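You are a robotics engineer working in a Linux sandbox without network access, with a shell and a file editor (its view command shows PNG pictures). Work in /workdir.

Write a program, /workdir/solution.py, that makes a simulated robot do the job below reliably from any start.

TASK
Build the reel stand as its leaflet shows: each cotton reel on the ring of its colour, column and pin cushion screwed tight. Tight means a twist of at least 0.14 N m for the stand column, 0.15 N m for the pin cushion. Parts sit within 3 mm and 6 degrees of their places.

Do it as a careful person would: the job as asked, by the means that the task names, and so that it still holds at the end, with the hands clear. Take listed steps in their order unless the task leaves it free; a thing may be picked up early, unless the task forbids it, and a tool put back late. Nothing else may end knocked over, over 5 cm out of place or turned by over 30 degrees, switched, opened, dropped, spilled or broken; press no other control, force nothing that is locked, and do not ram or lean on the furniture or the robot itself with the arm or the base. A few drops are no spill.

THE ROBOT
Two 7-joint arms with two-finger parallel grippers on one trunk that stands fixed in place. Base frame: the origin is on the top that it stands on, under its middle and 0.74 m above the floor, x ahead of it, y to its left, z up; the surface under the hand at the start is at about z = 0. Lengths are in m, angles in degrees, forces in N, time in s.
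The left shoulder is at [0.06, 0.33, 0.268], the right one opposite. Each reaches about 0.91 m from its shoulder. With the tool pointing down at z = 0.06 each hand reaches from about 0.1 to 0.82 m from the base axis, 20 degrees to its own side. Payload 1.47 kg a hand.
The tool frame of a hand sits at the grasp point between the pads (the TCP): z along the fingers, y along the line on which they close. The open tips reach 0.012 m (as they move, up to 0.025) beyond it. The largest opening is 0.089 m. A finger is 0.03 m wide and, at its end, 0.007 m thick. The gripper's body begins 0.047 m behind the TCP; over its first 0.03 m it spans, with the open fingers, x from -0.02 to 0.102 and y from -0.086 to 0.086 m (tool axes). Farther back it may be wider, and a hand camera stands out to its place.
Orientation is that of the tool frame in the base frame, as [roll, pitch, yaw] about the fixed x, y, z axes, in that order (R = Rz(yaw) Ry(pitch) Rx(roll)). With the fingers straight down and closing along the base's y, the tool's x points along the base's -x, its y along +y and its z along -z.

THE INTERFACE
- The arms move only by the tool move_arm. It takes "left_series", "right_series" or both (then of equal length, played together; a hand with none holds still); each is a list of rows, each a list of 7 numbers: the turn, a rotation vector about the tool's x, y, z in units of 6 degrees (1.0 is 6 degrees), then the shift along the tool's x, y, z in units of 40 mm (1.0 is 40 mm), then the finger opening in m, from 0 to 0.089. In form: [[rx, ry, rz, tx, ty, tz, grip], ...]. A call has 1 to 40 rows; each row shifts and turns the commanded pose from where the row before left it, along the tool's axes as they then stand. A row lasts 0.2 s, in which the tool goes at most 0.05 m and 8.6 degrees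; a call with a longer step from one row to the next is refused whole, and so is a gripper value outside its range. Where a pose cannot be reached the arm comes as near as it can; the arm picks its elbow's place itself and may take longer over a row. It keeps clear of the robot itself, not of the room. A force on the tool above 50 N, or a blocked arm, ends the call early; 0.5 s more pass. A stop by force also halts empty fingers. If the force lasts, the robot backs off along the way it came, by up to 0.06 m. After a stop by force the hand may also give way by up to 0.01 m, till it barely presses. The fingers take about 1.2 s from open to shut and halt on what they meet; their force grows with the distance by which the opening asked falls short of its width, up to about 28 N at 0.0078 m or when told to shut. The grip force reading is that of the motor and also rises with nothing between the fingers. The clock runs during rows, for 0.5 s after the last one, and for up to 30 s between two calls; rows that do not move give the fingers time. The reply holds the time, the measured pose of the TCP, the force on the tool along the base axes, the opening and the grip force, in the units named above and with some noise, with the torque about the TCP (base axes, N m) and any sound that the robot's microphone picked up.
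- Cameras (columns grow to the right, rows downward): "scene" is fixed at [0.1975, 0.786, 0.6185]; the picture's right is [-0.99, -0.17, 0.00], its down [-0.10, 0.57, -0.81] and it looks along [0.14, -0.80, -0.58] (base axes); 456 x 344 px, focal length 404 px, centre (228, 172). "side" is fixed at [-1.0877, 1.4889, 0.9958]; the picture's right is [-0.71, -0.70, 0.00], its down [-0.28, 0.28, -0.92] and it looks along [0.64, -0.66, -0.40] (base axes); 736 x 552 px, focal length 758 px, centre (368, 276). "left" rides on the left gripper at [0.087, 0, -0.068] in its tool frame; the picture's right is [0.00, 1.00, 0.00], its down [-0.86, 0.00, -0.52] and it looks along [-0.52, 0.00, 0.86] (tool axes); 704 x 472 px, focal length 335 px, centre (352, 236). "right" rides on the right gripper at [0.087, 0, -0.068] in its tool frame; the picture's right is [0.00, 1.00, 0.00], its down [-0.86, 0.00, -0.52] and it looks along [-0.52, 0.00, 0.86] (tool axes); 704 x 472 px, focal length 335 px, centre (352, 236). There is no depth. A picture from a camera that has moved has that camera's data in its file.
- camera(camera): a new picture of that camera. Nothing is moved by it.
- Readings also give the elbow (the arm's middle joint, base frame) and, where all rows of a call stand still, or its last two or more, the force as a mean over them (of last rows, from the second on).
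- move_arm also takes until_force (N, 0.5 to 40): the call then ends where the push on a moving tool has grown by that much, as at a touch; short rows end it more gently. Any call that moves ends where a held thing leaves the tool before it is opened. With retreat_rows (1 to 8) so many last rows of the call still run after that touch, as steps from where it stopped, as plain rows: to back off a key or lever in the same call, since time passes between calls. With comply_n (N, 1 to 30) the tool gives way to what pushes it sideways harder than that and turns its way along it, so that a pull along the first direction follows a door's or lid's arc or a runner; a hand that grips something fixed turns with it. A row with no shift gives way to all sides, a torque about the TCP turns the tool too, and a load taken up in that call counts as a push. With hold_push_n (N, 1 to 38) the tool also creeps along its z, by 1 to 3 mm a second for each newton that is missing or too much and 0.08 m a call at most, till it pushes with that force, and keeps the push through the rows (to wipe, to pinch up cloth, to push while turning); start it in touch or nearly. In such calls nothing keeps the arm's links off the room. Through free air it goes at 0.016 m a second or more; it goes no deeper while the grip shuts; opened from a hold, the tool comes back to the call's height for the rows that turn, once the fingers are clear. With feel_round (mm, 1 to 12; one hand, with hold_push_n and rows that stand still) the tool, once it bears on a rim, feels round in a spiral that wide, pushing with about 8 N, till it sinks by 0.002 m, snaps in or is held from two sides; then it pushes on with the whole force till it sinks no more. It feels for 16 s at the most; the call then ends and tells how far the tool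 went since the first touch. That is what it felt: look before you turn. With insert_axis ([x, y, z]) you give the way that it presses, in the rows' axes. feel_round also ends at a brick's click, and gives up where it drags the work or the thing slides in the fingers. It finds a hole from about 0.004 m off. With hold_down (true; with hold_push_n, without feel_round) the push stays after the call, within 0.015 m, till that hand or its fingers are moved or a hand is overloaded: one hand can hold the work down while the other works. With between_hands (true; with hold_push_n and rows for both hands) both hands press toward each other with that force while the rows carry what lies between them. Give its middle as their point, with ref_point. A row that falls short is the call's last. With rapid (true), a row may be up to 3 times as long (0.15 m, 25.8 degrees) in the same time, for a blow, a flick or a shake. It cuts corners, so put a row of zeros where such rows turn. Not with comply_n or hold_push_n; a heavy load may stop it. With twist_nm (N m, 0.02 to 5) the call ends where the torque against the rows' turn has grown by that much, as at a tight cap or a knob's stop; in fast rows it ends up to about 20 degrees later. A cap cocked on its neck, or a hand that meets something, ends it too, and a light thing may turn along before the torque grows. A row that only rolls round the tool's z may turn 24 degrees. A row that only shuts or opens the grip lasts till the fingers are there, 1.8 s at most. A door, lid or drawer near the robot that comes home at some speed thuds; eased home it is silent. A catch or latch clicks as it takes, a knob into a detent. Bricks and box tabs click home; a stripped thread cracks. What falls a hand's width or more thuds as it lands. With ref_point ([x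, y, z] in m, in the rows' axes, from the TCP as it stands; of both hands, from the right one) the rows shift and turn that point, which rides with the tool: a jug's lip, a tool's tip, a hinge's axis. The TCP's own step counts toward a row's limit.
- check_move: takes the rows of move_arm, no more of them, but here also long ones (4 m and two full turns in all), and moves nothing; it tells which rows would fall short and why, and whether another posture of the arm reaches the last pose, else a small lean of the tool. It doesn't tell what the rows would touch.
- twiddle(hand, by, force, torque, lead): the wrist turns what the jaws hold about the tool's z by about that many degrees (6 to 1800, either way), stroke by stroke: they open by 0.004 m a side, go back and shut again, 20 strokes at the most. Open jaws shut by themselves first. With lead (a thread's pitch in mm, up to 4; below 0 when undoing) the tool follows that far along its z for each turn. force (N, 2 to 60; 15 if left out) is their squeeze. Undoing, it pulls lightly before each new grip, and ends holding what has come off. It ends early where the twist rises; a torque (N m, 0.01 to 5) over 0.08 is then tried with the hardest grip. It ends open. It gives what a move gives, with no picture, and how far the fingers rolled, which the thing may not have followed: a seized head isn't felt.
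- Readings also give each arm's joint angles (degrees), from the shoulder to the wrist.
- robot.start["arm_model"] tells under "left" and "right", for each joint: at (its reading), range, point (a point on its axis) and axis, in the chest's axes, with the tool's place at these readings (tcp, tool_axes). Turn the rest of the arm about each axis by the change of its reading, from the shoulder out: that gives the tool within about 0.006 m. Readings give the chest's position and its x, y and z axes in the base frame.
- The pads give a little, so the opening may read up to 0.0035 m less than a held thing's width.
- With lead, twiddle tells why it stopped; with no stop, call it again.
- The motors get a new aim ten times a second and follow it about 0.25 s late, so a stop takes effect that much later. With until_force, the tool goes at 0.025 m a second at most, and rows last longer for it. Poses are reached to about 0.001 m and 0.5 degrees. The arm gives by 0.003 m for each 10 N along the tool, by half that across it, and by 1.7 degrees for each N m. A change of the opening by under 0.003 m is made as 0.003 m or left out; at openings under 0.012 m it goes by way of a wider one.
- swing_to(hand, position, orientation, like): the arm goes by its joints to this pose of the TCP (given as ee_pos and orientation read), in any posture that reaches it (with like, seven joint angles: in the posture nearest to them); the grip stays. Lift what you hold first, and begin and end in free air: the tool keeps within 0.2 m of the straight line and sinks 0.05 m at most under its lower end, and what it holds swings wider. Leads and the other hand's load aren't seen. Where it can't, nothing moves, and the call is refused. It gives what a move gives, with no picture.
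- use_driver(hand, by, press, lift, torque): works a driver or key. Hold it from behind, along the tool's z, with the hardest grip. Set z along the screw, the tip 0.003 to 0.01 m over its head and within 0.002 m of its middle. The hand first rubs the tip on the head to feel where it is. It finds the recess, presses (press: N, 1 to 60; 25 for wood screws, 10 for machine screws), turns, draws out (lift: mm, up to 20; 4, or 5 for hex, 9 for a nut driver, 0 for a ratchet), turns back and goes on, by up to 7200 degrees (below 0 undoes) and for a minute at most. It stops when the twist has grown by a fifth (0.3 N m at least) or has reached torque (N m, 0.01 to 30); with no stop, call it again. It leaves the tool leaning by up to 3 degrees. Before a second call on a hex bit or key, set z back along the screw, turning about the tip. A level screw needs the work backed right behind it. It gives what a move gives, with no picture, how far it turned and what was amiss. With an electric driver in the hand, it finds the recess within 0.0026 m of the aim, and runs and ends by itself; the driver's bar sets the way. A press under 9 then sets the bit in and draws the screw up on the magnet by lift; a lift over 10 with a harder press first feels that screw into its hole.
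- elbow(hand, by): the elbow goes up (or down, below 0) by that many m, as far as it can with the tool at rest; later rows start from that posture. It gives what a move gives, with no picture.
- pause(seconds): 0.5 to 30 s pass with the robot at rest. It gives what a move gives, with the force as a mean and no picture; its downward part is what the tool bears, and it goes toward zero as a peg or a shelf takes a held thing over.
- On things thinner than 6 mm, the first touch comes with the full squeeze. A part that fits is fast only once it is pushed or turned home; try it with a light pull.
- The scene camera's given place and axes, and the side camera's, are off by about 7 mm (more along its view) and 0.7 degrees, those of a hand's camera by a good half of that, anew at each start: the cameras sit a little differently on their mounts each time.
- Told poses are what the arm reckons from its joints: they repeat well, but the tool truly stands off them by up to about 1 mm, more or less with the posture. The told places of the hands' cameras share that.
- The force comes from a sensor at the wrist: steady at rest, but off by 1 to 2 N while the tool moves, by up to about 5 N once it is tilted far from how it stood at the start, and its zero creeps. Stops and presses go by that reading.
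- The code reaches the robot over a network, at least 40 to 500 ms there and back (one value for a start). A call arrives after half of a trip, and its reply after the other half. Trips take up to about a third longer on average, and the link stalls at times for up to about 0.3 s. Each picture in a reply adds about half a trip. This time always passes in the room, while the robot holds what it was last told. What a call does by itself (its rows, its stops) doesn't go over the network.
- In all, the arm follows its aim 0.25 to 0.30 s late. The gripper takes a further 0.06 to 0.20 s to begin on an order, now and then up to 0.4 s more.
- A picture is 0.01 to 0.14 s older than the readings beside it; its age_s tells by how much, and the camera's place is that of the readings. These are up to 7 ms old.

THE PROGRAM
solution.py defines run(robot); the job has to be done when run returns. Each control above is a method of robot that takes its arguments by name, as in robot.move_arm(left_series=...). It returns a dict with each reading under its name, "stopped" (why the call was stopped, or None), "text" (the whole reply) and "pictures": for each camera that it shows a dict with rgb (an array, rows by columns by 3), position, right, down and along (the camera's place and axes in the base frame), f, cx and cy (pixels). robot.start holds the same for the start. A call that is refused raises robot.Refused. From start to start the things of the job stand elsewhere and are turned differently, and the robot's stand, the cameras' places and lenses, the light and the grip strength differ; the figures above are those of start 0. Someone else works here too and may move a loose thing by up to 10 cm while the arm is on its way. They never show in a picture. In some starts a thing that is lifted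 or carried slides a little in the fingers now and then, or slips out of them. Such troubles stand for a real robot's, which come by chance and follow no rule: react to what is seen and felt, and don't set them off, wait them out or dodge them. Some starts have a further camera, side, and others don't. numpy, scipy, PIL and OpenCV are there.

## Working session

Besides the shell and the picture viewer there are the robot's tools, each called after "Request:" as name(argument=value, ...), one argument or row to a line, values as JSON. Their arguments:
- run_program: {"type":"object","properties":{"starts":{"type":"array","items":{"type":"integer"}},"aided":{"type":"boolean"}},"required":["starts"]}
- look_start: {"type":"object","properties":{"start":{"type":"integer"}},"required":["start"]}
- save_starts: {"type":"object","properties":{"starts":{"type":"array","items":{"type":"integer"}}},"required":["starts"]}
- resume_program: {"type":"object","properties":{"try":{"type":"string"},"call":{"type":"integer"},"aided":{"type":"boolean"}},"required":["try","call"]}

Start 0 reads:
time: 0.0
left_ee_pos: [0.4407, 0.3582, 0.3125]
left_orientation: [-179.9, 0.1, -180.0]
left_ft_force: [0.0, 0.0, 0.0]
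left_wrist_torque: [0.0, 0.0, 0.0]
left_opening: 0.0889
left_finger_force: 0.1
left_joint angles: [-58.6, -28.2, 43.4, 121.5, 19.3, 80.3, 157.9]
left_elbow: [0.036, 0.2221, 0.5441]
right_ee_pos: [0.4568, -0.075, 0.2733]
right_orientation: [180.0, 0.0, 180.0]
right_ft_force: [0.0, 0.0, 0.0]
right_wrist_torque: [0.0, 0.0, 0.0]
right_opening: 0.0889
right_finger_force: 0.0
right_joint angles: [27.3, -1.1, 5.4, 110.7, 0.1, 70.4, -147.4]
right_elbow: [0.099, -0.3041, 0.5619]
chest position: [-0.0, -0.0001, 0.2678]
chest axes: [[1.0, 0.0004, 0.0], [-0.0004, 1.0, 0.0], [0.0, 0.0, 1.0]]
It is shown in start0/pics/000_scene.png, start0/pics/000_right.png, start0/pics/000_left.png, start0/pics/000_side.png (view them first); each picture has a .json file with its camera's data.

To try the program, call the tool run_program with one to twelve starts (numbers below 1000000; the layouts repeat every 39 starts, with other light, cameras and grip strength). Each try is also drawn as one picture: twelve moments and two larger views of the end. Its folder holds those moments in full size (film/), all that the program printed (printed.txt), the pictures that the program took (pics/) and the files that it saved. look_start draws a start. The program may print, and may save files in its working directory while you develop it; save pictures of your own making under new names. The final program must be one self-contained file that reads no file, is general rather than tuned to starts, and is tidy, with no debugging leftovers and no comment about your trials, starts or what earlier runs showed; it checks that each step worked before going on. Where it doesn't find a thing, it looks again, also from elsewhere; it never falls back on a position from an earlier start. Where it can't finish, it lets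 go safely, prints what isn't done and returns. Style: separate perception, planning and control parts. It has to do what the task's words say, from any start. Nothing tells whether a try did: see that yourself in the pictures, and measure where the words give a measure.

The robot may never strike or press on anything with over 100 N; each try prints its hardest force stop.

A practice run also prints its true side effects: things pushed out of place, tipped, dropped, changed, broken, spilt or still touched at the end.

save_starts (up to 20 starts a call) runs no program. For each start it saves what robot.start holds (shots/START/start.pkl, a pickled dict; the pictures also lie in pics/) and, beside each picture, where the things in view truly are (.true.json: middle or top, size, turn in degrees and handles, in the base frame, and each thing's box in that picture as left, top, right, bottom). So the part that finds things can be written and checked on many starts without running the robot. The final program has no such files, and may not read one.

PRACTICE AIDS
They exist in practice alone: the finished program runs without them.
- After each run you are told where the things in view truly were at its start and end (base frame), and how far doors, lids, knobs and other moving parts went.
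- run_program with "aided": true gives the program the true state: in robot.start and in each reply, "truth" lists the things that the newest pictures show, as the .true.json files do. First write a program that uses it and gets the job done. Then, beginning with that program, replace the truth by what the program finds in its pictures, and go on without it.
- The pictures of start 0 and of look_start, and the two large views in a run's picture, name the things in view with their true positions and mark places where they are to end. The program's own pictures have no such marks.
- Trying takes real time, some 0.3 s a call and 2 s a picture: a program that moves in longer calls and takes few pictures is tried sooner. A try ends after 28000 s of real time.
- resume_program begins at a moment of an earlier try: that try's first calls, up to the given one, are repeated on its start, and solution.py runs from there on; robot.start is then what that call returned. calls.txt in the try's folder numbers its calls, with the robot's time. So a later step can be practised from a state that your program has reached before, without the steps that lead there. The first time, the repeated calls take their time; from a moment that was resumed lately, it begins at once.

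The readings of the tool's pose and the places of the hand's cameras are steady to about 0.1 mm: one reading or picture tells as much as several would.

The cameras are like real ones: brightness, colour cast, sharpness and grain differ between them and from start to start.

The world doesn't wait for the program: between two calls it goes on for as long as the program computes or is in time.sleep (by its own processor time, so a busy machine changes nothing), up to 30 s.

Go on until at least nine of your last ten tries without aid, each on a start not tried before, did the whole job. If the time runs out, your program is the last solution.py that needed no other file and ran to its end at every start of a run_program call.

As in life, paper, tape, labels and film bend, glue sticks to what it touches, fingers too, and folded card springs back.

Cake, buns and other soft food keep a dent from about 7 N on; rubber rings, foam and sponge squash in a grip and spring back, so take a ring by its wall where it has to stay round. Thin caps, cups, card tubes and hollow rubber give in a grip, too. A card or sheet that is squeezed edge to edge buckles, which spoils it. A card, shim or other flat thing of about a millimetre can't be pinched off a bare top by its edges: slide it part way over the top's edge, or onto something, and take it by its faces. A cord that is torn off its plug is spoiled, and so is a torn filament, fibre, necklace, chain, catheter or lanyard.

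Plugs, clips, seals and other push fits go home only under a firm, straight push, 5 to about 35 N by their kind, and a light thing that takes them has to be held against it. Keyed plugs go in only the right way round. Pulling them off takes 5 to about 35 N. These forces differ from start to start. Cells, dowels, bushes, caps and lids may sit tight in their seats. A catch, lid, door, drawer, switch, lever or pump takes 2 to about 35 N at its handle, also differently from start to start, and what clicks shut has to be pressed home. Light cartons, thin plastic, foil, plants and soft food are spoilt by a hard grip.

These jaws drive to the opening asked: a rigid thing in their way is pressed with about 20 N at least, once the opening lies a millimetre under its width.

```bash
cd /workdir; ls -laR . | head -50; cat start0/pics/*.json; nproc; free -g; python3 -V
```

```text
.:
total 16
drwxr-xr-x  4 agent agent 4096 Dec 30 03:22 .
drwxr-xr-x 22 root  root  4096 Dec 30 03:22 ..
drwxr-xr-x  2 agent agent 4096 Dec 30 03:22 pics
drwxr-xr-x  3 agent agent 4096 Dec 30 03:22 start0

./pics:
total 8
drwxr-xr-x 2 agent agent 4096 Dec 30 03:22 .
drwxr-xr-x 4 agent agent 4096 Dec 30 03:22 ..

./start0:
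total 12
drwxr-xr-x 3 agent agent 4096 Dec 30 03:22 .
drwxr-xr-x 4 agent agent 4096 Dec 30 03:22 ..
drwxr-xr-x 2 agent agent 4096 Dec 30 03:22 pics

./start0/pics:
total 1848
drwxr-xr-x 2 agent agent   4096 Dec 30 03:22 .
drwxr-xr-x 3 agent agent   4096 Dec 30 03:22 ..
-rw-r--r-- 1 agent agent    196 Jan  1  1970 000_left.json
-rw-r--r-- 1 agent agent 453994 Jan  1  1970 000_left.png
-rw-r--r-- 1 agent agent    196 Jan  1  1970 000_right.json
-rw-r--r-- 1 agent agent 491312 Jan  1  1970 000_right.png
-rw-r--r-- 1 agent agent    197 Jan  1  1970 000_scene.json
-rw-r--r-- 1 agent agent 269692 Jan  1  1970 000_scene.png
-rw-r--r-- 1 agent agent    199 Jan  1  1970 000_side.json
-rw-r--r-- 1 agent agent 647574 Jan  1  1970 000_side.png
{"position": [0.3547, 0.3583, 0.3799], "right": [-0.0002, 1.0, -0.0014], "down": [0.8557, 0.001, 0.5175], "along": [0.5175, -0.0012, -0.8557], "f": 334.6, "cx": 352.0, "cy": 236.0, "age_s": 0.085}{"position": [0.3704, -0.0741, 0.3411], "right": [-0.0011, 1.0, -0.0002], "down": [0.8562, 0.001, 0.5166], "along": [0.5166, 0.0004, -0.8562], "f": 334.6, "cx": 352.0, "cy": 236.0, "age_s": 0.105}{"position": [0.1975, 0.786, 0.6185], "right": [-0.986, -0.1665, 0.0], "down": [-0.0969, 0.5738, -0.8132], "along": [0.1354, -0.8019, -0.5819], "f": 403.5, "cx": 228.0, "cy": 172.0, "age_s": 0.089}{"position": [-1.0877, 1.4889, 0.9958], "right": [-0.7137, -0.7004, 0.0], "down": [-0.2781, 0.2833, -0.9178], "along": [0.6429, -0.6551, -0.397], "f": 758.3, "cx": 368.0, "cy": 276.0, "age_s": 0.102}2
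               total        used        free      shared  buff/cache   available
Mem:               3           0           3           0           0           3
Swap:              0           0           0
Python 3.13.15
```

View /workdir/start0/pics/000_scene.png

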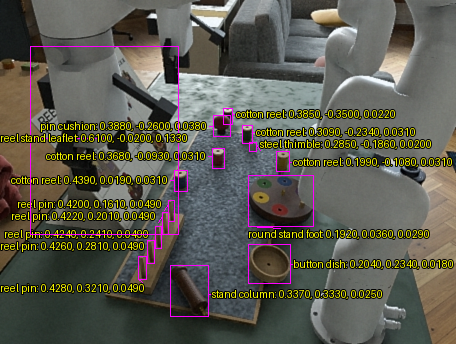

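View /workdir/start0/pics/000_right.png

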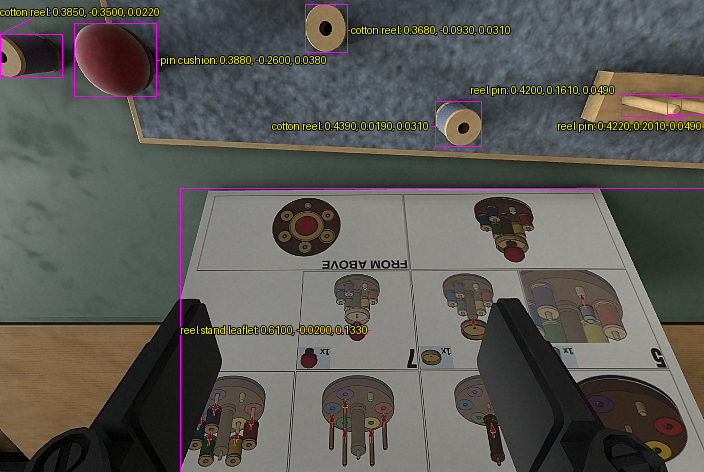

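View /workdir/start0/pics/000_left.png

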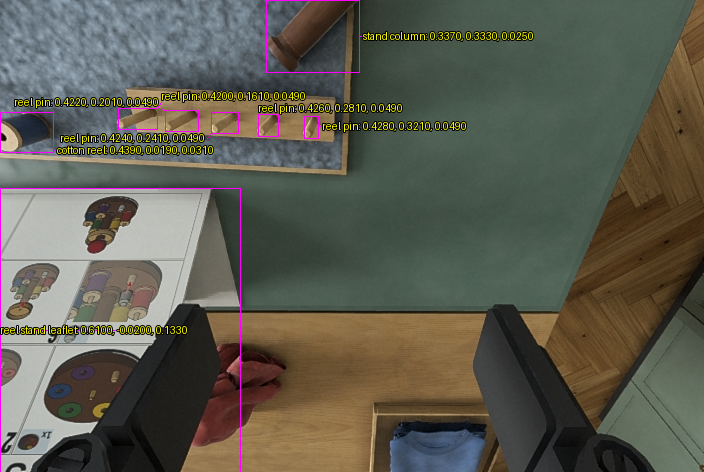

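View /workdir/start0/pics/000_side.png

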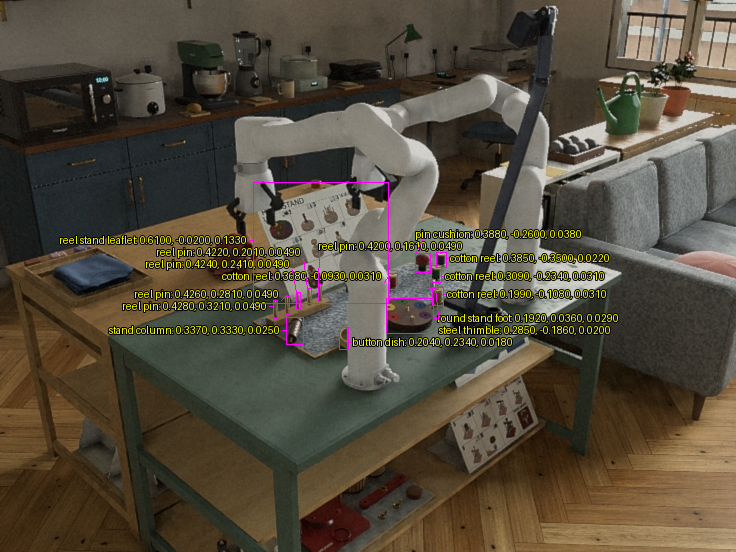

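Request:
save_starts(
  starts=[0,1,2,3,4,5,6,7,8,9,10,11,12,13,14,15,16,17,18,19],
)

```text
shots/0: start.pkl, pics/000_scene.true.json, pics/000_right.true.json, pics/000_left.true.json, pics/000_side.true.json
shots/1: start.pkl, pics/000_scene.true.json, pics/000_right.true.json, pics/000_left.true.json, pics/000_side.true.json
shots/2: start.pkl, pics/000_scene.true.json, pics/000_right.true.json, pics/000_left.true.json, pics/000_side.true.json
shots/3: start.pkl, pics/000_scene.true.json, pics/000_right.true.json, pics/000_left.true.json, pics/000_side.true.json
shots/4: start.pkl, pics/000_scene.true.json, pics/000_right.true.json, pics/000_left.true.json, pics/000_side.true.json
shots/5: start.pkl, pics/000_scene.true.json, pics/000_right.true.json, pics/000_left.true.json, pics/000_side.true.json
shots/6: start.pkl, pics/000_scene.true.json, pics/000_right.true.json, pics/000_left.true.json, pics/000_side.true.json
shots/7: start.pkl, pics/000_scene.true.json, pics/000_right.true.json, pics/000_left.true.json, pics/000_side.true.json
shots/8: start.pkl, pics/000_scene.true.json, pics/000_right.true.json, pics/000_left.true.json, pics/000_side.true.json
shots/9: start.pkl, pics/000_scene.true.json, pics/000_right.true.json, pics/000_left.true.json, pics/000_side.true.json
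shots/10: start.pkl, pics/000_scene.true.json, pics/000_right.true.json, pics/000_left.true.json, pics/000_side.true.json
shots/11: start.pkl, pics/000_scene.true.json, pics/000_right.true.json, pics/000_left.true.json, pics/000_side.true.json
shots/12: start.pkl, pics/000_scene.true.json, pics/000_right.true.json, pics/000_left.true.json, pics/000_side.true.json
shots/13: start.pkl, pics/000_scene.true.json, pics/000_right.true.json, pics/000_left.true.json, pics/000_side.true.json
shots/14: start.pkl, pics/000_scene.true.json, pics/000_right.true.json, pics/000_left.true.json, pics/000_side.true.json
shots/15: start.pkl, pics/000_scene.true.json, pics/000_right.true.json, pics/000_left.true.json, pics/000_side.true.json
shots/16: start.pkl, pics/000_scene.true.json, pics/000_right.true.json, pics/000_left.true.json, pics/000_side.true.json
shots/17: start.pkl, pics/000_scene.true.json, pics/000_right.true.json, pics/000_left.true.json, pics/000_side.true.json
shots/18: start.pkl, pics/000_scene.true.json, pics/000_right.true.json, pics/000_left.true.json, pics/000_side.true.json
shots/19: start.pkl, pics/000_scene.true.json, pics/000_right.true.json, pics/000_left.true.json, pics/000_side.true.json
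```

```bash
cd /workdir; ls -la shots/0 shots/0/pics; cat shots/0/pics/000_scene.true.json; echo; python3 -c "
import pickle
d=pickle.load(open('shots/0/start.pkl','rb'))
for k,v in d.items():
    if k=='pictures':
        for c,p in v.items(): print(c,{a:(b.shape if hasattr(b,'shape') and a=='rgb' else b) for a,b in p.items()})
    else: print(k,':',v)
"; pip list 2>/dev/null
```

```text
shots/0:
total 3616
drwxr-xr-x  3 agent agent    4096 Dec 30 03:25 .
drwxr-xr-x 22 agent agent    4096 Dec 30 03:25 ..
drwxr-xr-x  2 agent agent    4096 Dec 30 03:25 pics
-rw-r--r--  1 agent agent 3688158 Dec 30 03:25 start.pkl

shots/0/pics:
total 1868
drwxr-xr-x 2 agent agent   4096 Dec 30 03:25 .
drwxr-xr-x 3 agent agent   4096 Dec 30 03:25 ..
-rw-r--r-- 1 agent agent    196 Jan  1  1970 000_left.json
-rw-r--r-- 1 agent agent 460859 Jan  1  1970 000_left.png
-rw-r--r-- 1 agent agent   2549 Jan  1  1970 000_left.true.json
-rw-r--r-- 1 agent agent    196 Jan  1  1970 000_right.json
-rw-r--r-- 1 agent agent 498824 Jan  1  1970 000_right.png
-rw-r--r-- 1 agent agent   2515 Jan  1  1970 000_right.true.json
-rw-r--r-- 1 agent agent    197 Jan  1  1970 000_scene.json
-rw-r--r-- 1 agent agent 253070 Jan  1  1970 000_scene.png
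-rw-r--r-- 1 agent agent   2787 Jan  1  1970 000_scene.true.json
-rw-r--r-- 1 agent agent    199 Jan  1  1970 000_side.json
-rw-r--r-- 1 agent agent 653505 Jan  1  1970 000_side.png
-rw-r--r-- 1 agent agent   2760 Jan  1  1970 000_side.true.json
{"time_s": 0.0, "things": [{"name": "round stand foot", "centre": [0.192, 0.036, 0.029], "size": [0.152, 0.152, 0.041], "yaw": -122.0, "tilt": 6, "foot_top_z": [-0.003, 0.061], "box": [248, 175, 313, 226]}, {"name": "reel pin", "centre": [0.428, 0.321, 0.049], "size": [0.008, 0.008, 0.072], "yaw": -93.0, "tilt": 0, "foot_top_z": [0.013, 0.085], "box": [138, 256, 146, 279]}, {"name": "cotton reel", "centre": [0.368, -0.093, 0.031], "size": [0.03, 0.029, 0.044], "yaw": -12.0, "tilt": 0, "foot_top_z": [0.009, 0.053], "box": [212, 148, 224, 168]}, {"name": "reel pin", "centre": [0.426, 0.281, 0.049], "size": [0.008, 0.008, 0.072], "yaw": -93.0, "tilt": 0, "foot_top_z": [0.013, 0.085], "box": [147, 240, 154, 263]}, {"name": "cotton reel", "centre": [0.199, -0.108, 0.031], "size": [0.03, 0.029, 0.044], "yaw": 37.0, "tilt": 0, "foot_top_z": [0.009, 0.053], "box": [276, 151, 289, 171]}, {"name": "reel pin", "centre": [0.424, 0.241, 0.049], "size": [0.008, 0.008, 0.072], "yaw": -93.0, "tilt": 0, "foot_top_z": [0.013, 0.085], "box": [155, 226, 161, 248]}, {"name": "cotton reel", "centre": [0.309, -0.234, 0.031], "size": [0.03, 0.029, 0.044], "yaw": -6.0, "tilt": 0, "foot_top_z": [0.009, 0.053], "box": [242, 125, 252, 143]}, {"name": "reel pin", "centre": [0.422, 0.201, 0.049], "size": [0.008, 0.008, 0.072], "yaw": -93.0, "tilt": 0, "foot_top_z": [0.013, 0.085], "box": [162, 212, 168, 234]}, {"name": "cotton reel", "centre": [0.439, 0.019, 0.031], "size": [0.03, 0.029, 0.044], "yaw": -86.0, "tilt": 0, "foot_top_z": [0.009, 0.053], "box": [174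, 170, 187, 191]}, {"name": "reel pin", "centre": [0.42, 0.161, 0.049], "size": [0.008, 0.008, 0.072], "yaw": -93.0, "tilt": 0, "foot_top_z": [0.013, 0.085], "box": [168, 200, 174, 221]}, {"name": "cotton reel", "centre": [0.385, -0.35, 0.022], "size": [0.03, 0.029, 0.044], "yaw": -121.0, "tilt": 0, "foot_top_z": [0.0, 0.044], "box": [223, 108, 232, 124]}, {"name": "steel thimble", "centre": [0.285, -0.186, 0.02], "size": [0.019, 0.019, 0.022], "yaw": 13.0, "tilt": 0, "foot_top_z": [0.009, 0.031], "box": [249, 142, 256, 151]}, {"name": "button dish", "centre": [0.204, 0.234, 0.018], "size": [0.081, 0.081, 0.019], "yaw": 98.0, "tilt": 12, "foot_top_z": [-0.002, 0.037], "box": [248, 244, 290, 283]}, {"name": "stand column", "centre": [0.337, 0.333, 0.025], "size": [0.034, 0.032, 0.109], "yaw": -139.0, "tilt": 91, "foot_top_z": [0.008, 0.042], "box": [170, 265, 208, 316]}, {"name": "pin cushion", "centre": [0.388, -0.26, 0.038], "size": [0.051, 0.051, 0.057], "yaw": 167.0, "tilt": 0, "foot_top_z": [0.009, 0.066], "box": [213, 115, 230, 136]}, {"name": "reel stand leaflet", "centre": [0.61, -0.02, 0.133], "size": [0.42, 0.193, 0.265], "yaw": -90.0, "tilt": 0, "foot_top_z": [0.0, 0.265], "box": [30, 46, 178, 234]}]}
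stopped : None
text : time: 0.0
left_ee_pos: [0.4407, 0.3582, 0.3125]
left_orientation: [-179.9, 0.1, -180.0]
left_ft_force: [0.0, 0.0, 0.0]
left_wrist_torque: [0.0, 0.0, 0.0]
left_opening: 0.0889
left_finger_force: 0.1
left_joint angles: [-58.6, -28.2, 43.4, 121.5, 19.3, 80.3, 157.9]
left_elbow: [0.036, 0.2221, 0.5441]
right_ee_pos: [0.4568, -0.075, 0.2733]
right_orientation: [180.0, 0.0, 180.0]
right_ft_force: [0.0, 0.0, 0.0]
right_wrist_torque: [0.0, 0.0, 0.0]
right_opening: 0.0889
right_finger_force: 0.0
right_joint angles: [27.3, -1.1, 5.4, 110.7, 0.1, 70.4, -147.4]
right_elbow: [0.099, -0.3041, 0.5619]
chest position: [-0.0, -0.0001, 0.2678]
chest axes: [[1.0, 0.0004, 0.0], [-0.0004, 1.0, 0.0], [0.0, 0.0, 1.0]]
time : 0.0
left_ee_pos : [0.4407, 0.3582, 0.3125]
left_orientation : [-179.9, 0.1, -180.0]
left_ft_force : [0.0, 0.0, 0.0]
left_wrist_torque : [0.0, 0.0, 0.0]
left_opening : 0.0889
left_finger_force : 0.1
left_joint angles : [-58.6, -28.2, 43.4, 121.5, 19.3, 80.3, 157.9]
left_elbow : [0.036, 0.2221, 0.5441]
right_ee_pos : [0.4568, -0.075, 0.2733]
right_orientation : [180.0, 0.0, 180.0]
right_ft_force : [0.0, 0.0, 0.0]
right_wrist_torque : [0.0, 0.0, 0.0]
right_opening : 0.0889
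right_finger_force : 0.0
right_joint angles : [27.3, -1.1, 5.4, 110.7, 0.1, 70.4, -147.4]
right_elbow : [0.099, -0.3041, 0.5619]
chest position : [-0.0, -0.0001, 0.2678]
chest axes : [[1.0, 0.0004, 0.0], [-0.0004, 1.0, 0.0], [0.0, 0.0, 1.0]]
scene {'position': array([0.1975, 0.786 , 0.6185]), 'right': array([-0.986 , -0.1665,  0.    ]), 'down': array([-0.0969,  0.5738, -0.8132]), 'along': array([ 0.1354, -0.8019, -0.5819]), 'f': 403.5, 'cx': 228.0, 'cy': 172.0, 'age_s': 0.089, 'rgb': (344, 456, 3)}
right {'position': array([ 0.3704, -0.0741,  0.3411]), 'right': array([-1.1e-03,  1.0e+00, -2.0e-04]), 'down': array([0.8562, 0.001 , 0.5166]), 'along': array([ 5.166e-01,  4.000e-04, -8.562e-01]), 'f': 334.6, 'cx': 352.0, 'cy': 236.0, 'age_s': 0.105, 'rgb': (472, 704, 3)}
left {'position': array([0.3547, 0.3583, 0.3799]), 'right': array([-2.0e-04,  1.0e+00, -1.4e-03]), 'down': array([0.8557, 0.001 , 0.5175]), 'along': array([ 0.5175, -0.0012, -0.8557]), 'f': 334.6, 'cx': 352.0, 'cy': 236.0, 'age_s': 0.085, 'rgb': (472, 704, 3)}
side {'position': array([-1.0877,  1.4889,  0.9958]), 'right': array([-0.7137, -0.7004,  0.    ]), 'down': array([-0.2781,  0.2833, -0.9178]), 'along': array([ 0.6429, -0.6551, -0.397 ]), 'f': 758.3, 'cx': 368.0, 'cy': 276.0, 'age_s': 0.102, 'rgb': (552, 736, 3)}
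arm_model : {'left': {'at': [-58.58, -28.19, 43.41, 121.45, 19.31, 80.32, 157.88], 'range': [[-175.0, 175.0], [-116.0, 118.0], [-175.0, 175.0], [-3.0, 181.0], [-175.0, 175.0], [-95.0, 178.0], [-175.0, 175.0]], 'point': [[0.06, 0.33, 0.0], [0.06, 0.33, 0.0], [-0.0122, 0.2119, 0.2583], [0.0361, 0.2218, 0.2763], [0.37, 0.3297, 0.2912], [0.37, 0.3297, 0.2912], [0.4405, 0.3582, 0.1943]], 'axis': [[0.0, 0.0, -1.0], [-0.8533, 0.5214, 0.0], [0.2463, 0.4031, -0.8814], [-0.3042, 0.8956, 0.3246], [-0.9135, -0.3709, 0.1671], [-0.3764, 0.9265, -0.0014], [-0.0015, 0.0009, 1.0]], 'slides': [False, False, False, False, False, False, False], 'tcp': [0.4407, 0.3581, 0.0445], 'tool_axes': [[-1.0, 0.0002, -0.0015], [0.0002, 1.0, -0.0009], [0.0015, -0.0009, -1.0]]}, 'right': {'at': [27.31, -1.1, 5.38, 110.68, 0.1, 70.41, -147.37], 'range': [[-175.0, 175.0], [-116.0, 118.0], [-175.0, 175.0], [-3.0, 181.0], [-175.0, 175.0], [-95.0, 178.0], [-175.0, 175.0]], 'point': [[0.06, -0.33, 0.0], [0.06, -0.33, 0.0], [0.055, -0.3326, 0.293], [0.0992, -0.3042, 0.294], [0.3927, -0.116, 0.2522], [0.3927, -0.116, 0.2522], [0.4567, -0.075, 0.1553]], 'axis': [[0.0, 0.0, 1.0], [-0.4588, 0.8886, 0.0], [-0.0171, -0.0088, 0.9998], [-0.54, 0.8417, -0.0018], [0.7933, 0.5083, -0.3351], [-0.5395, 0.842, -0.0001], [0.0003, 0.0001, -1.0]], 'slides': [False, False, False, False, False, False, False], 'tcp': [0.4567, -0.075, 0.0055], 'tool_axes': [[-1.0, -0.0003, -0.0003], [-0.0003, 1.0, 0.0001], [0.0003, 0.0001, -1.0]]}}
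```

```bash
cd /workdir; ls; python3 -c "
import cv2, scipy, numpy, PIL
print(cv2.__version__, scipy.__version__, numpy.__version__, PIL.__version__)
import pickle, numpy as np
from PIL import Image
ims=[]
for s in range(20):
    d=pickle.load(open(f'shots/{s}/start.pkl','rb'))
    p=d['pictures']
    print(s, list(p), p['scene']['position'], p['scene']['along'], p['scene']['f'], p['scene']['rgb'].shape, p['left']['f'], p['left']['rgb'].shape, d['left_ee_pos'], d['right_ee_pos'], d['chest position'])
    ims.append(cv2.resize(p['scene']['rgb'],(456,344)))
M=np.vstack([np.hstack(ims[i*4:i*4+4]) for i in range(5)])
Image.fromarray(M).save('m_scene.png')
"; python3 -c "import matplotlib; print('mpl')"; python3 -c "import torch"; python3 -c "import sklearn"; which gcc g++
```

```text
pics
shots
start0
4.12.0 1.16.1 2.3.5 12.3.0
0 ['scene', 'right', 'left', 'side'] [0.1975 0.786  0.6185] [ 0.1354 -0.8019 -0.5819] 403.5 (344, 456, 3) 334.6 (472, 704, 3) [0.4407, 0.3582, 0.3125] [0.4568, -0.075, 0.2733] [-0.0, -0.0001, 0.2678]
1 ['scene', 'right', 'left', 'side'] [ 0.0737 -0.7963  0.6889] [ 0.29    0.6814 -0.672 ] 385.0 (344, 456, 3) 334.6 (472, 704, 3) [0.3837, 0.0781, 0.3263] [0.3881, -0.2516, 0.3361] [-0.0001, -0.0001, 0.2681]
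2 ['scene', 'right', 'left', 'side'] [-0.0286  0.4799  0.8717] [ 0.3357 -0.5103 -0.7918] 413.3 (344, 456, 3) 334.6 (472, 704, 3) [0.3869, 0.2543, 0.3529] [0.4615, -0.0413, 0.3544] [-0.0, 0.0001, 0.2681]
3 ['scene', 'right', 'left', 'side'] [ 0.6964 -0.4623  0.8481] [-0.459   0.3871 -0.7997] 417.7 (344, 456, 3) 334.6 (472, 704, 3) [0.4193, 0.1958, 0.3044] [0.4032, -0.2272, 0.2837] [0.0, -0.0, 0.268]
4 ['scene', 'right', 'left', 'side'] [-0.2275  0.3655  0.7089] [ 0.6147 -0.422  -0.6664] 472.6 (344, 456, 3) 334.6 (472, 704, 3) [0.3992, 0.2342, 0.3148] [0.4375, -0.1505, 0.2633] [-0.0001, -0.0001, 0.2679]
5 ['scene', 'right', 'left', 'side'] [ 0.8065 -0.823   0.8384] [-0.4443  0.683  -0.5798] 472.6 (344, 456, 3) 334.6 (472, 704, 3) [0.3216, 0.2229, 0.3634] [0.39, -0.0353, 0.3368] [-0.0001, -0.0, 0.2679]
6 ['scene', 'right', 'left', 'side'] [0.9537 0.2638 0.7328] [-0.6987 -0.2593 -0.6667] 435.5 (344, 456, 3) 334.6 (472, 704, 3) [0.404, 0.2258, 0.2902] [0.3805, -0.0917, 0.2887] [0.0002, 0.0, 0.2681]
7 ['scene', 'right', 'left', 'side'] [0.0693 0.7512 0.6138] [ 0.2914 -0.7791 -0.5551] 452.6 (344, 456, 3) 334.6 (472, 704, 3) [0.3941, 0.3015, 0.3396] [0.4607, -0.0474, 0.349] [-0.0, 0.0001, 0.2681]
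8 ['scene', 'right', 'left', 'side'] [-0.0792 -0.4222  0.8555] [ 0.4443  0.3939 -0.8047] 412.3 (344, 456, 3) 334.6 (472, 704, 3) [0.4022, 0.2295, 0.3013] [0.434, -0.33, 0.3014] [0.0001, -0.0, 0.268]
9 ['scene', 'right', 'left', 'side'] [ 0.9185 -0.2632  0.6502] [-0.7241  0.2759 -0.632 ] 440.5 (344, 456, 3) 334.6 (472, 704, 3) [0.3712, 0.2763, 0.3059] [0.3818, -0.0881, 0.3071] [0.0, -0.0, 0.2679]
10 ['scene', 'right', 'left', 'side'] [ 0.2527 -0.7408  0.7163] [ 0.0865  0.7024 -0.7065] 411.8 (344, 456, 3) 334.6 (472, 704, 3) [0.4346, 0.1593, 0.2956] [0.3525, -0.1702, 0.3487] [0.0001, -0.0001, 0.268]
11 ['scene', 'right', 'left', 'side'] [0.5849 0.634  0.72  ] [-0.2851 -0.6867 -0.6688] 465.8 (344, 456, 3) 334.6 (472, 704, 3) [0.337, 0.1997, 0.3478] [0.4522, -0.0992, 0.2804] [0.0001, 0.0, 0.268]
12 ['scene', 'right', 'left', 'side'] [-0.0425  0.3925  0.9003] [ 0.3789 -0.4289 -0.8201] 472.6 (344, 456, 3) 334.6 (472, 704, 3) [0.3812, 0.2615, 0.3552] [0.3854, -0.0703, 0.3162] [-0.0, 0.0, 0.2681]
13 ['scene', 'right', 'left', 'side'] [0.8066 0.0037 0.8723] [-0.5817 -0.0478 -0.812 ] 437.3 (344, 456, 3) 334.6 (472, 704, 3) [0.3289, 0.2126, 0.3552] [0.3757, -0.1094, 0.3359] [0.0, -0.0, 0.2679]
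14 ['scene', 'right', 'left', 'side'] [-0.0219 -0.7331  0.6231] [ 0.3065  0.7443 -0.5934] 398.3 (344, 456, 3) 334.6 (472, 704, 3) [0.4093, 0.2153, 0.3189] [0.448, -0.115, 0.2832] [-0.0001, 0.0, 0.268]
15 ['scene', 'right', 'left', 'side'] [0.8888 0.2466 0.6645] [-0.6492 -0.4259 -0.6302] 454.5 (344, 456, 3) 334.6 (472, 704, 3) [0.3667, 0.1365, 0.307] [0.4128, -0.2106, 0.2564] [0.0, -0.0002, 0.268]
16 ['scene', 'right', 'left', 'side'] [-0.174   0.3498  0.883 ] [ 0.4636 -0.4071 -0.787 ] 440.2 (344, 456, 3) 334.6 (472, 704, 3) [0.3774, 0.1045, 0.3206] [0.4041, -0.2258, 0.325] [0.0, 0.0, 0.268]
17 ['scene', 'right', 'left', 'side'] [ 0.0239 -0.7097  0.6777] [ 0.2318  0.713  -0.6617] 383.9 (344, 456, 3) 334.6 (472, 704, 3) [0.3991, 0.2351, 0.2803] [0.451, -0.1048, 0.2672] [0.0, -0.0, 0.2679]
18 ['scene', 'right', 'left', 'side'] [-0.0599  0.4474  0.8082] [ 0.3995 -0.517  -0.757 ] 472.2 (344, 456, 3) 334.6 (472, 704, 3) [0.3712, 0.2762, 0.3251] [0.3797, -0.0957, 0.2932] [-0.0002, -0.0001, 0.2681]
19 ['scene', 'right', 'left', 'side'] [0.7575 0.2543 0.7729] [-0.5186 -0.4302 -0.7389] 361.4 (344, 456, 3) 334.6 (472, 704, 3) [0.4572, 0.0691, 0.2341] [0.5496, -0.3304, 0.2339] [0.0, -0.0001, 0.2678]Traceback (most recent call last):
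  File "<string>", line 1, in <module>
    import matplotlib; print('mpl')
    ^^^^^^^^^^^^^^^^^
ModuleNotFoundError: No module named 'matplotlib'
Traceback (most recent call last):
  File "<string>", line 1, in <module>
    import torch
ModuleNotFoundError: No module named 'torch'
Traceback (most recent call last):
  File "<string>", line 1, in <module>
    import sklearn
ModuleNotFoundError: No module named 'sklearn'
which: no gcc in (/usr/local/sbin:/usr/local/bin:/usr/sbin:/usr/bin:/sbin:/bin)
which: no g++ in (/usr/local/sbin:/usr/local/bin:/usr/sbin:/usr/bin:/sbin:/bin)
```

View /workdir/m_scene.png

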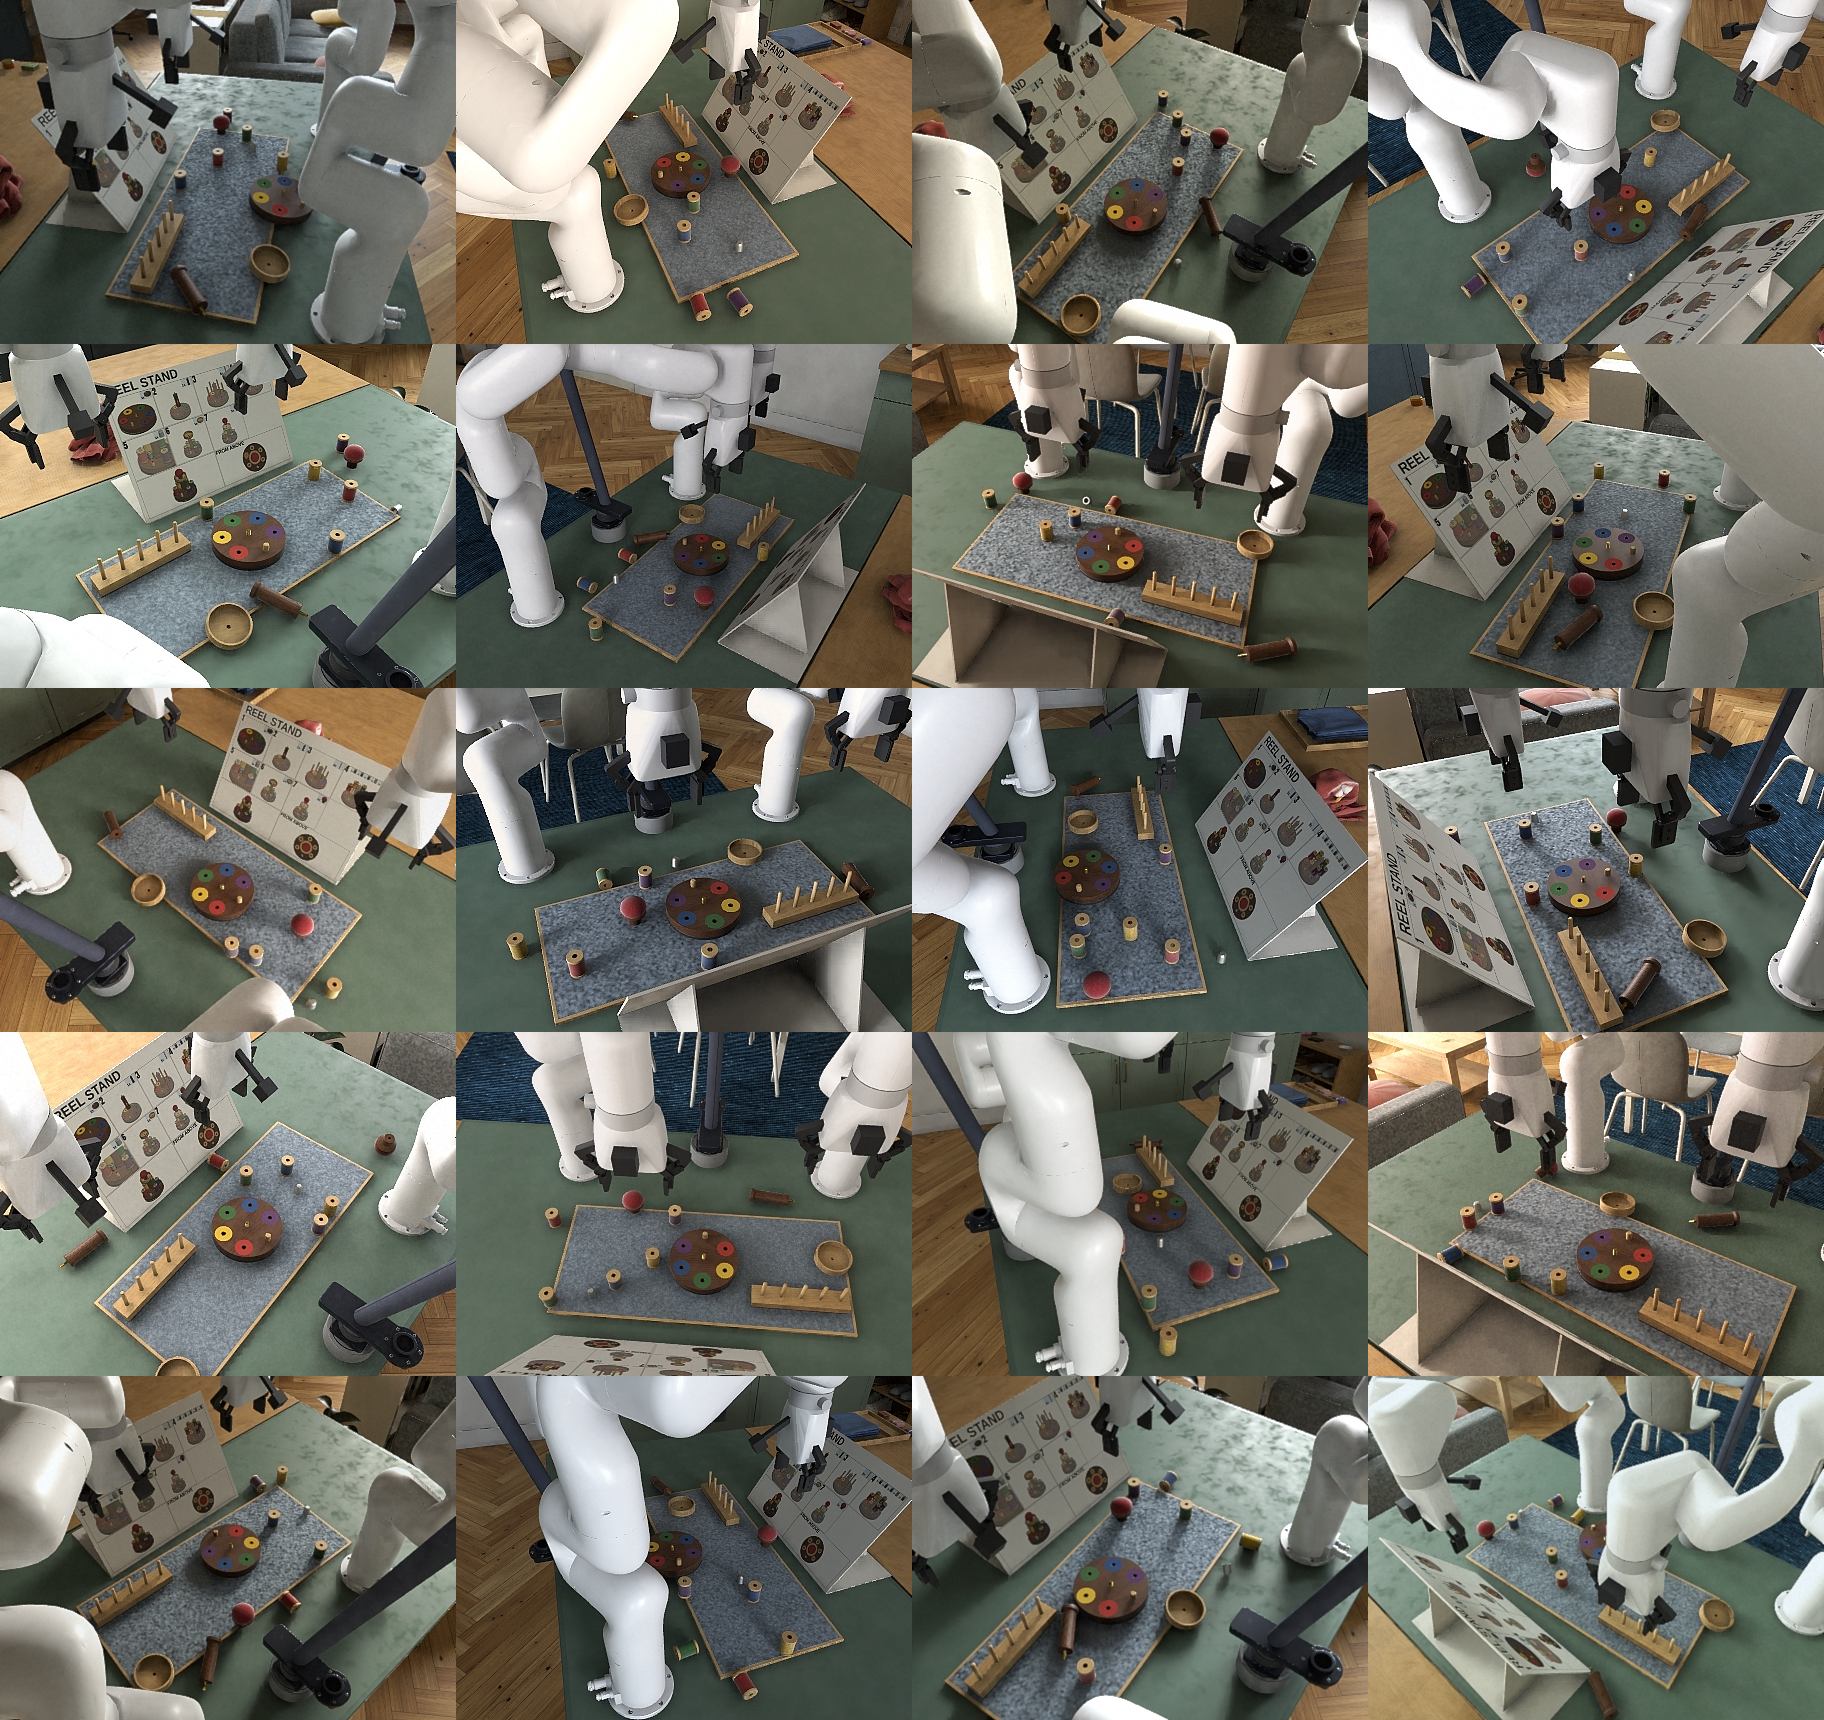

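Request:
save_starts(
  starts=[20,21,22,23,24,25,26,27,28,29,30,31,32,33,34,35,36,37,38,39],
)

```text
shots/20: start.pkl, pics/000_scene.true.json, pics/000_right.true.json, pics/000_left.true.json, pics/000_side.true.json
shots/21: start.pkl, pics/000_scene.true.json, pics/000_right.true.json, pics/000_left.true.json, pics/000_side.true.json
shots/22: start.pkl, pics/000_scene.true.json, pics/000_right.true.json, pics/000_left.true.json, pics/000_side.true.json
shots/23: start.pkl, pics/000_scene.true.json, pics/000_right.true.json, pics/000_left.true.json, pics/000_side.true.json
shots/24: start.pkl, pics/000_scene.true.json, pics/000_right.true.json, pics/000_left.true.json, pics/000_side.true.json
shots/25: start.pkl, pics/000_scene.true.json, pics/000_right.true.json, pics/000_left.true.json, pics/000_side.true.json
shots/26: start.pkl, pics/000_scene.true.json, pics/000_right.true.json, pics/000_left.true.json, pics/000_side.true.json
shots/27: start.pkl, pics/000_scene.true.json, pics/000_right.true.json, pics/000_left.true.json, pics/000_side.true.json
shots/28: start.pkl, pics/000_scene.true.json, pics/000_right.true.json, pics/000_left.true.json, pics/000_side.true.json
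shots/29: start.pkl, pics/000_scene.true.json, pics/000_right.true.json, pics/000_left.true.json, pics/000_side.true.json
shots/30: start.pkl, pics/000_scene.true.json, pics/000_right.true.json, pics/000_left.true.json, pics/000_side.true.json
shots/31: start.pkl, pics/000_scene.true.json, pics/000_right.true.json, pics/000_left.true.json, pics/000_side.true.json
shots/32: start.pkl, pics/000_scene.true.json, pics/000_right.true.json, pics/000_left.true.json, pics/000_side.true.json
shots/33: start.pkl, pics/000_scene.true.json, pics/000_right.true.json, pics/000_left.true.json, pics/000_side.true.json
shots/34: start.pkl, pics/000_scene.true.json, pics/000_right.true.json, pics/000_left.true.json, pics/000_side.true.json
shots/35: start.pkl, pics/000_scene.true.json, pics/000_right.true.json, pics/000_left.true.json, pics/000_side.true.json
shots/36: start.pkl, pics/000_scene.true.json, pics/000_right.true.json, pics/000_left.true.json, pics/000_side.true.json
shots/37: start.pkl, pics/000_scene.true.json, pics/000_right.true.json, pics/000_left.true.json, pics/000_side.true.json
shots/38: start.pkl, pics/000_scene.true.json, pics/000_right.true.json, pics/000_left.true.json, pics/000_side.true.json
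shots/39: start.pkl, pics/000_scene.true.json, pics/000_right.true.json, pics/000_left.true.json, pics/000_side.true.json
```

```bash
cd /workdir; cat > tab.py <<'E'
import json,glob,sys
def things(s):
    out={}
    for f in sorted(glob.glob(f'shots/{s}/pics/*.true.json')):
        for t in json.load(open(f))['things']:
            out[(t['name'],tuple(t['centre']))]=t
    return list(out.values())
if __name__=='__main__':
  for s in range(40):
    T=things(s)
    def fm(n): return ' '.join('(%d,%d,%d t%d)'%(t['centre'][0]*1000,t['centre'][1]*1000,t['centre'][2]*1000,t['tilt']) for t in T if n in t['name'])
    pins=sorted([t for t in T if t['name']=='reel pin'],key=lambda t:t['centre'][1])
    lf=[t for t in T if 'leaflet' in t['name']][0]
    print(s,'F',fm('foot'),'C',fm('column'),'D',fm('dish'),'U',fm('cushion'),'T',fm('thimble'),'\n    R',fm('cotton'),'P',len(pins),pins[0]['centre'],pins[-1]['centre'][:2],'L',lf['centre'][:2],lf['yaw'])
E
python3 tab.py; python3 -c "
from tab import *
import collections
print(collections.Counter((t['name'],tuple(t['size'])) for s in range(40) for t in things(s)))"
```

```text
0 F (192,36,29 t6) C (337,333,25 t91) D (204,234,18 t12) U (388,-260,38 t0) T (285,-186,20 t0) 
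    R (368,-93,31 t0) (199,-108,31 t0) (309,-234,31 t0) (439,19,31 t0) (385,-350,22 t0) P 5 [0.42, 0.161, 0.049] [0.428, 0.321] L [0.61, -0.02] -90.0
Counter({('reel pin', (0.008, 0.008, 0.072)): 200, ('cotton reel', (0.03, 0.029, 0.044)): 200, ('round stand foot', (0.152, 0.152, 0.041)): 40, ('steel thimble', (0.019, 0.019, 0.022)): 40, ('button dish', (0.081, 0.081, 0.019)): 40, ('stand column', (0.034, 0.032, 0.109)): 40, ('pin cushion', (0.051, 0.051, 0.057)): 40, ('pin block', (0.2, 0.04, 0.024)): 21, ('reel stand leaflet', (0.42, 0.193, 0.265)): 17, ('reel stand board', (0.64, 0.28, 0.009)): 2})Traceback (most recent call last):
  File "/workdir/tab.py", line 13, in <module>
    lf=[t for t in T if 'leaflet' in t['name']][0]
       ~~~~~~~~~~~~~~~~~~~~~~~~~~~~~~~~~~~~~~~~^^^
IndexError: list index out of range
```

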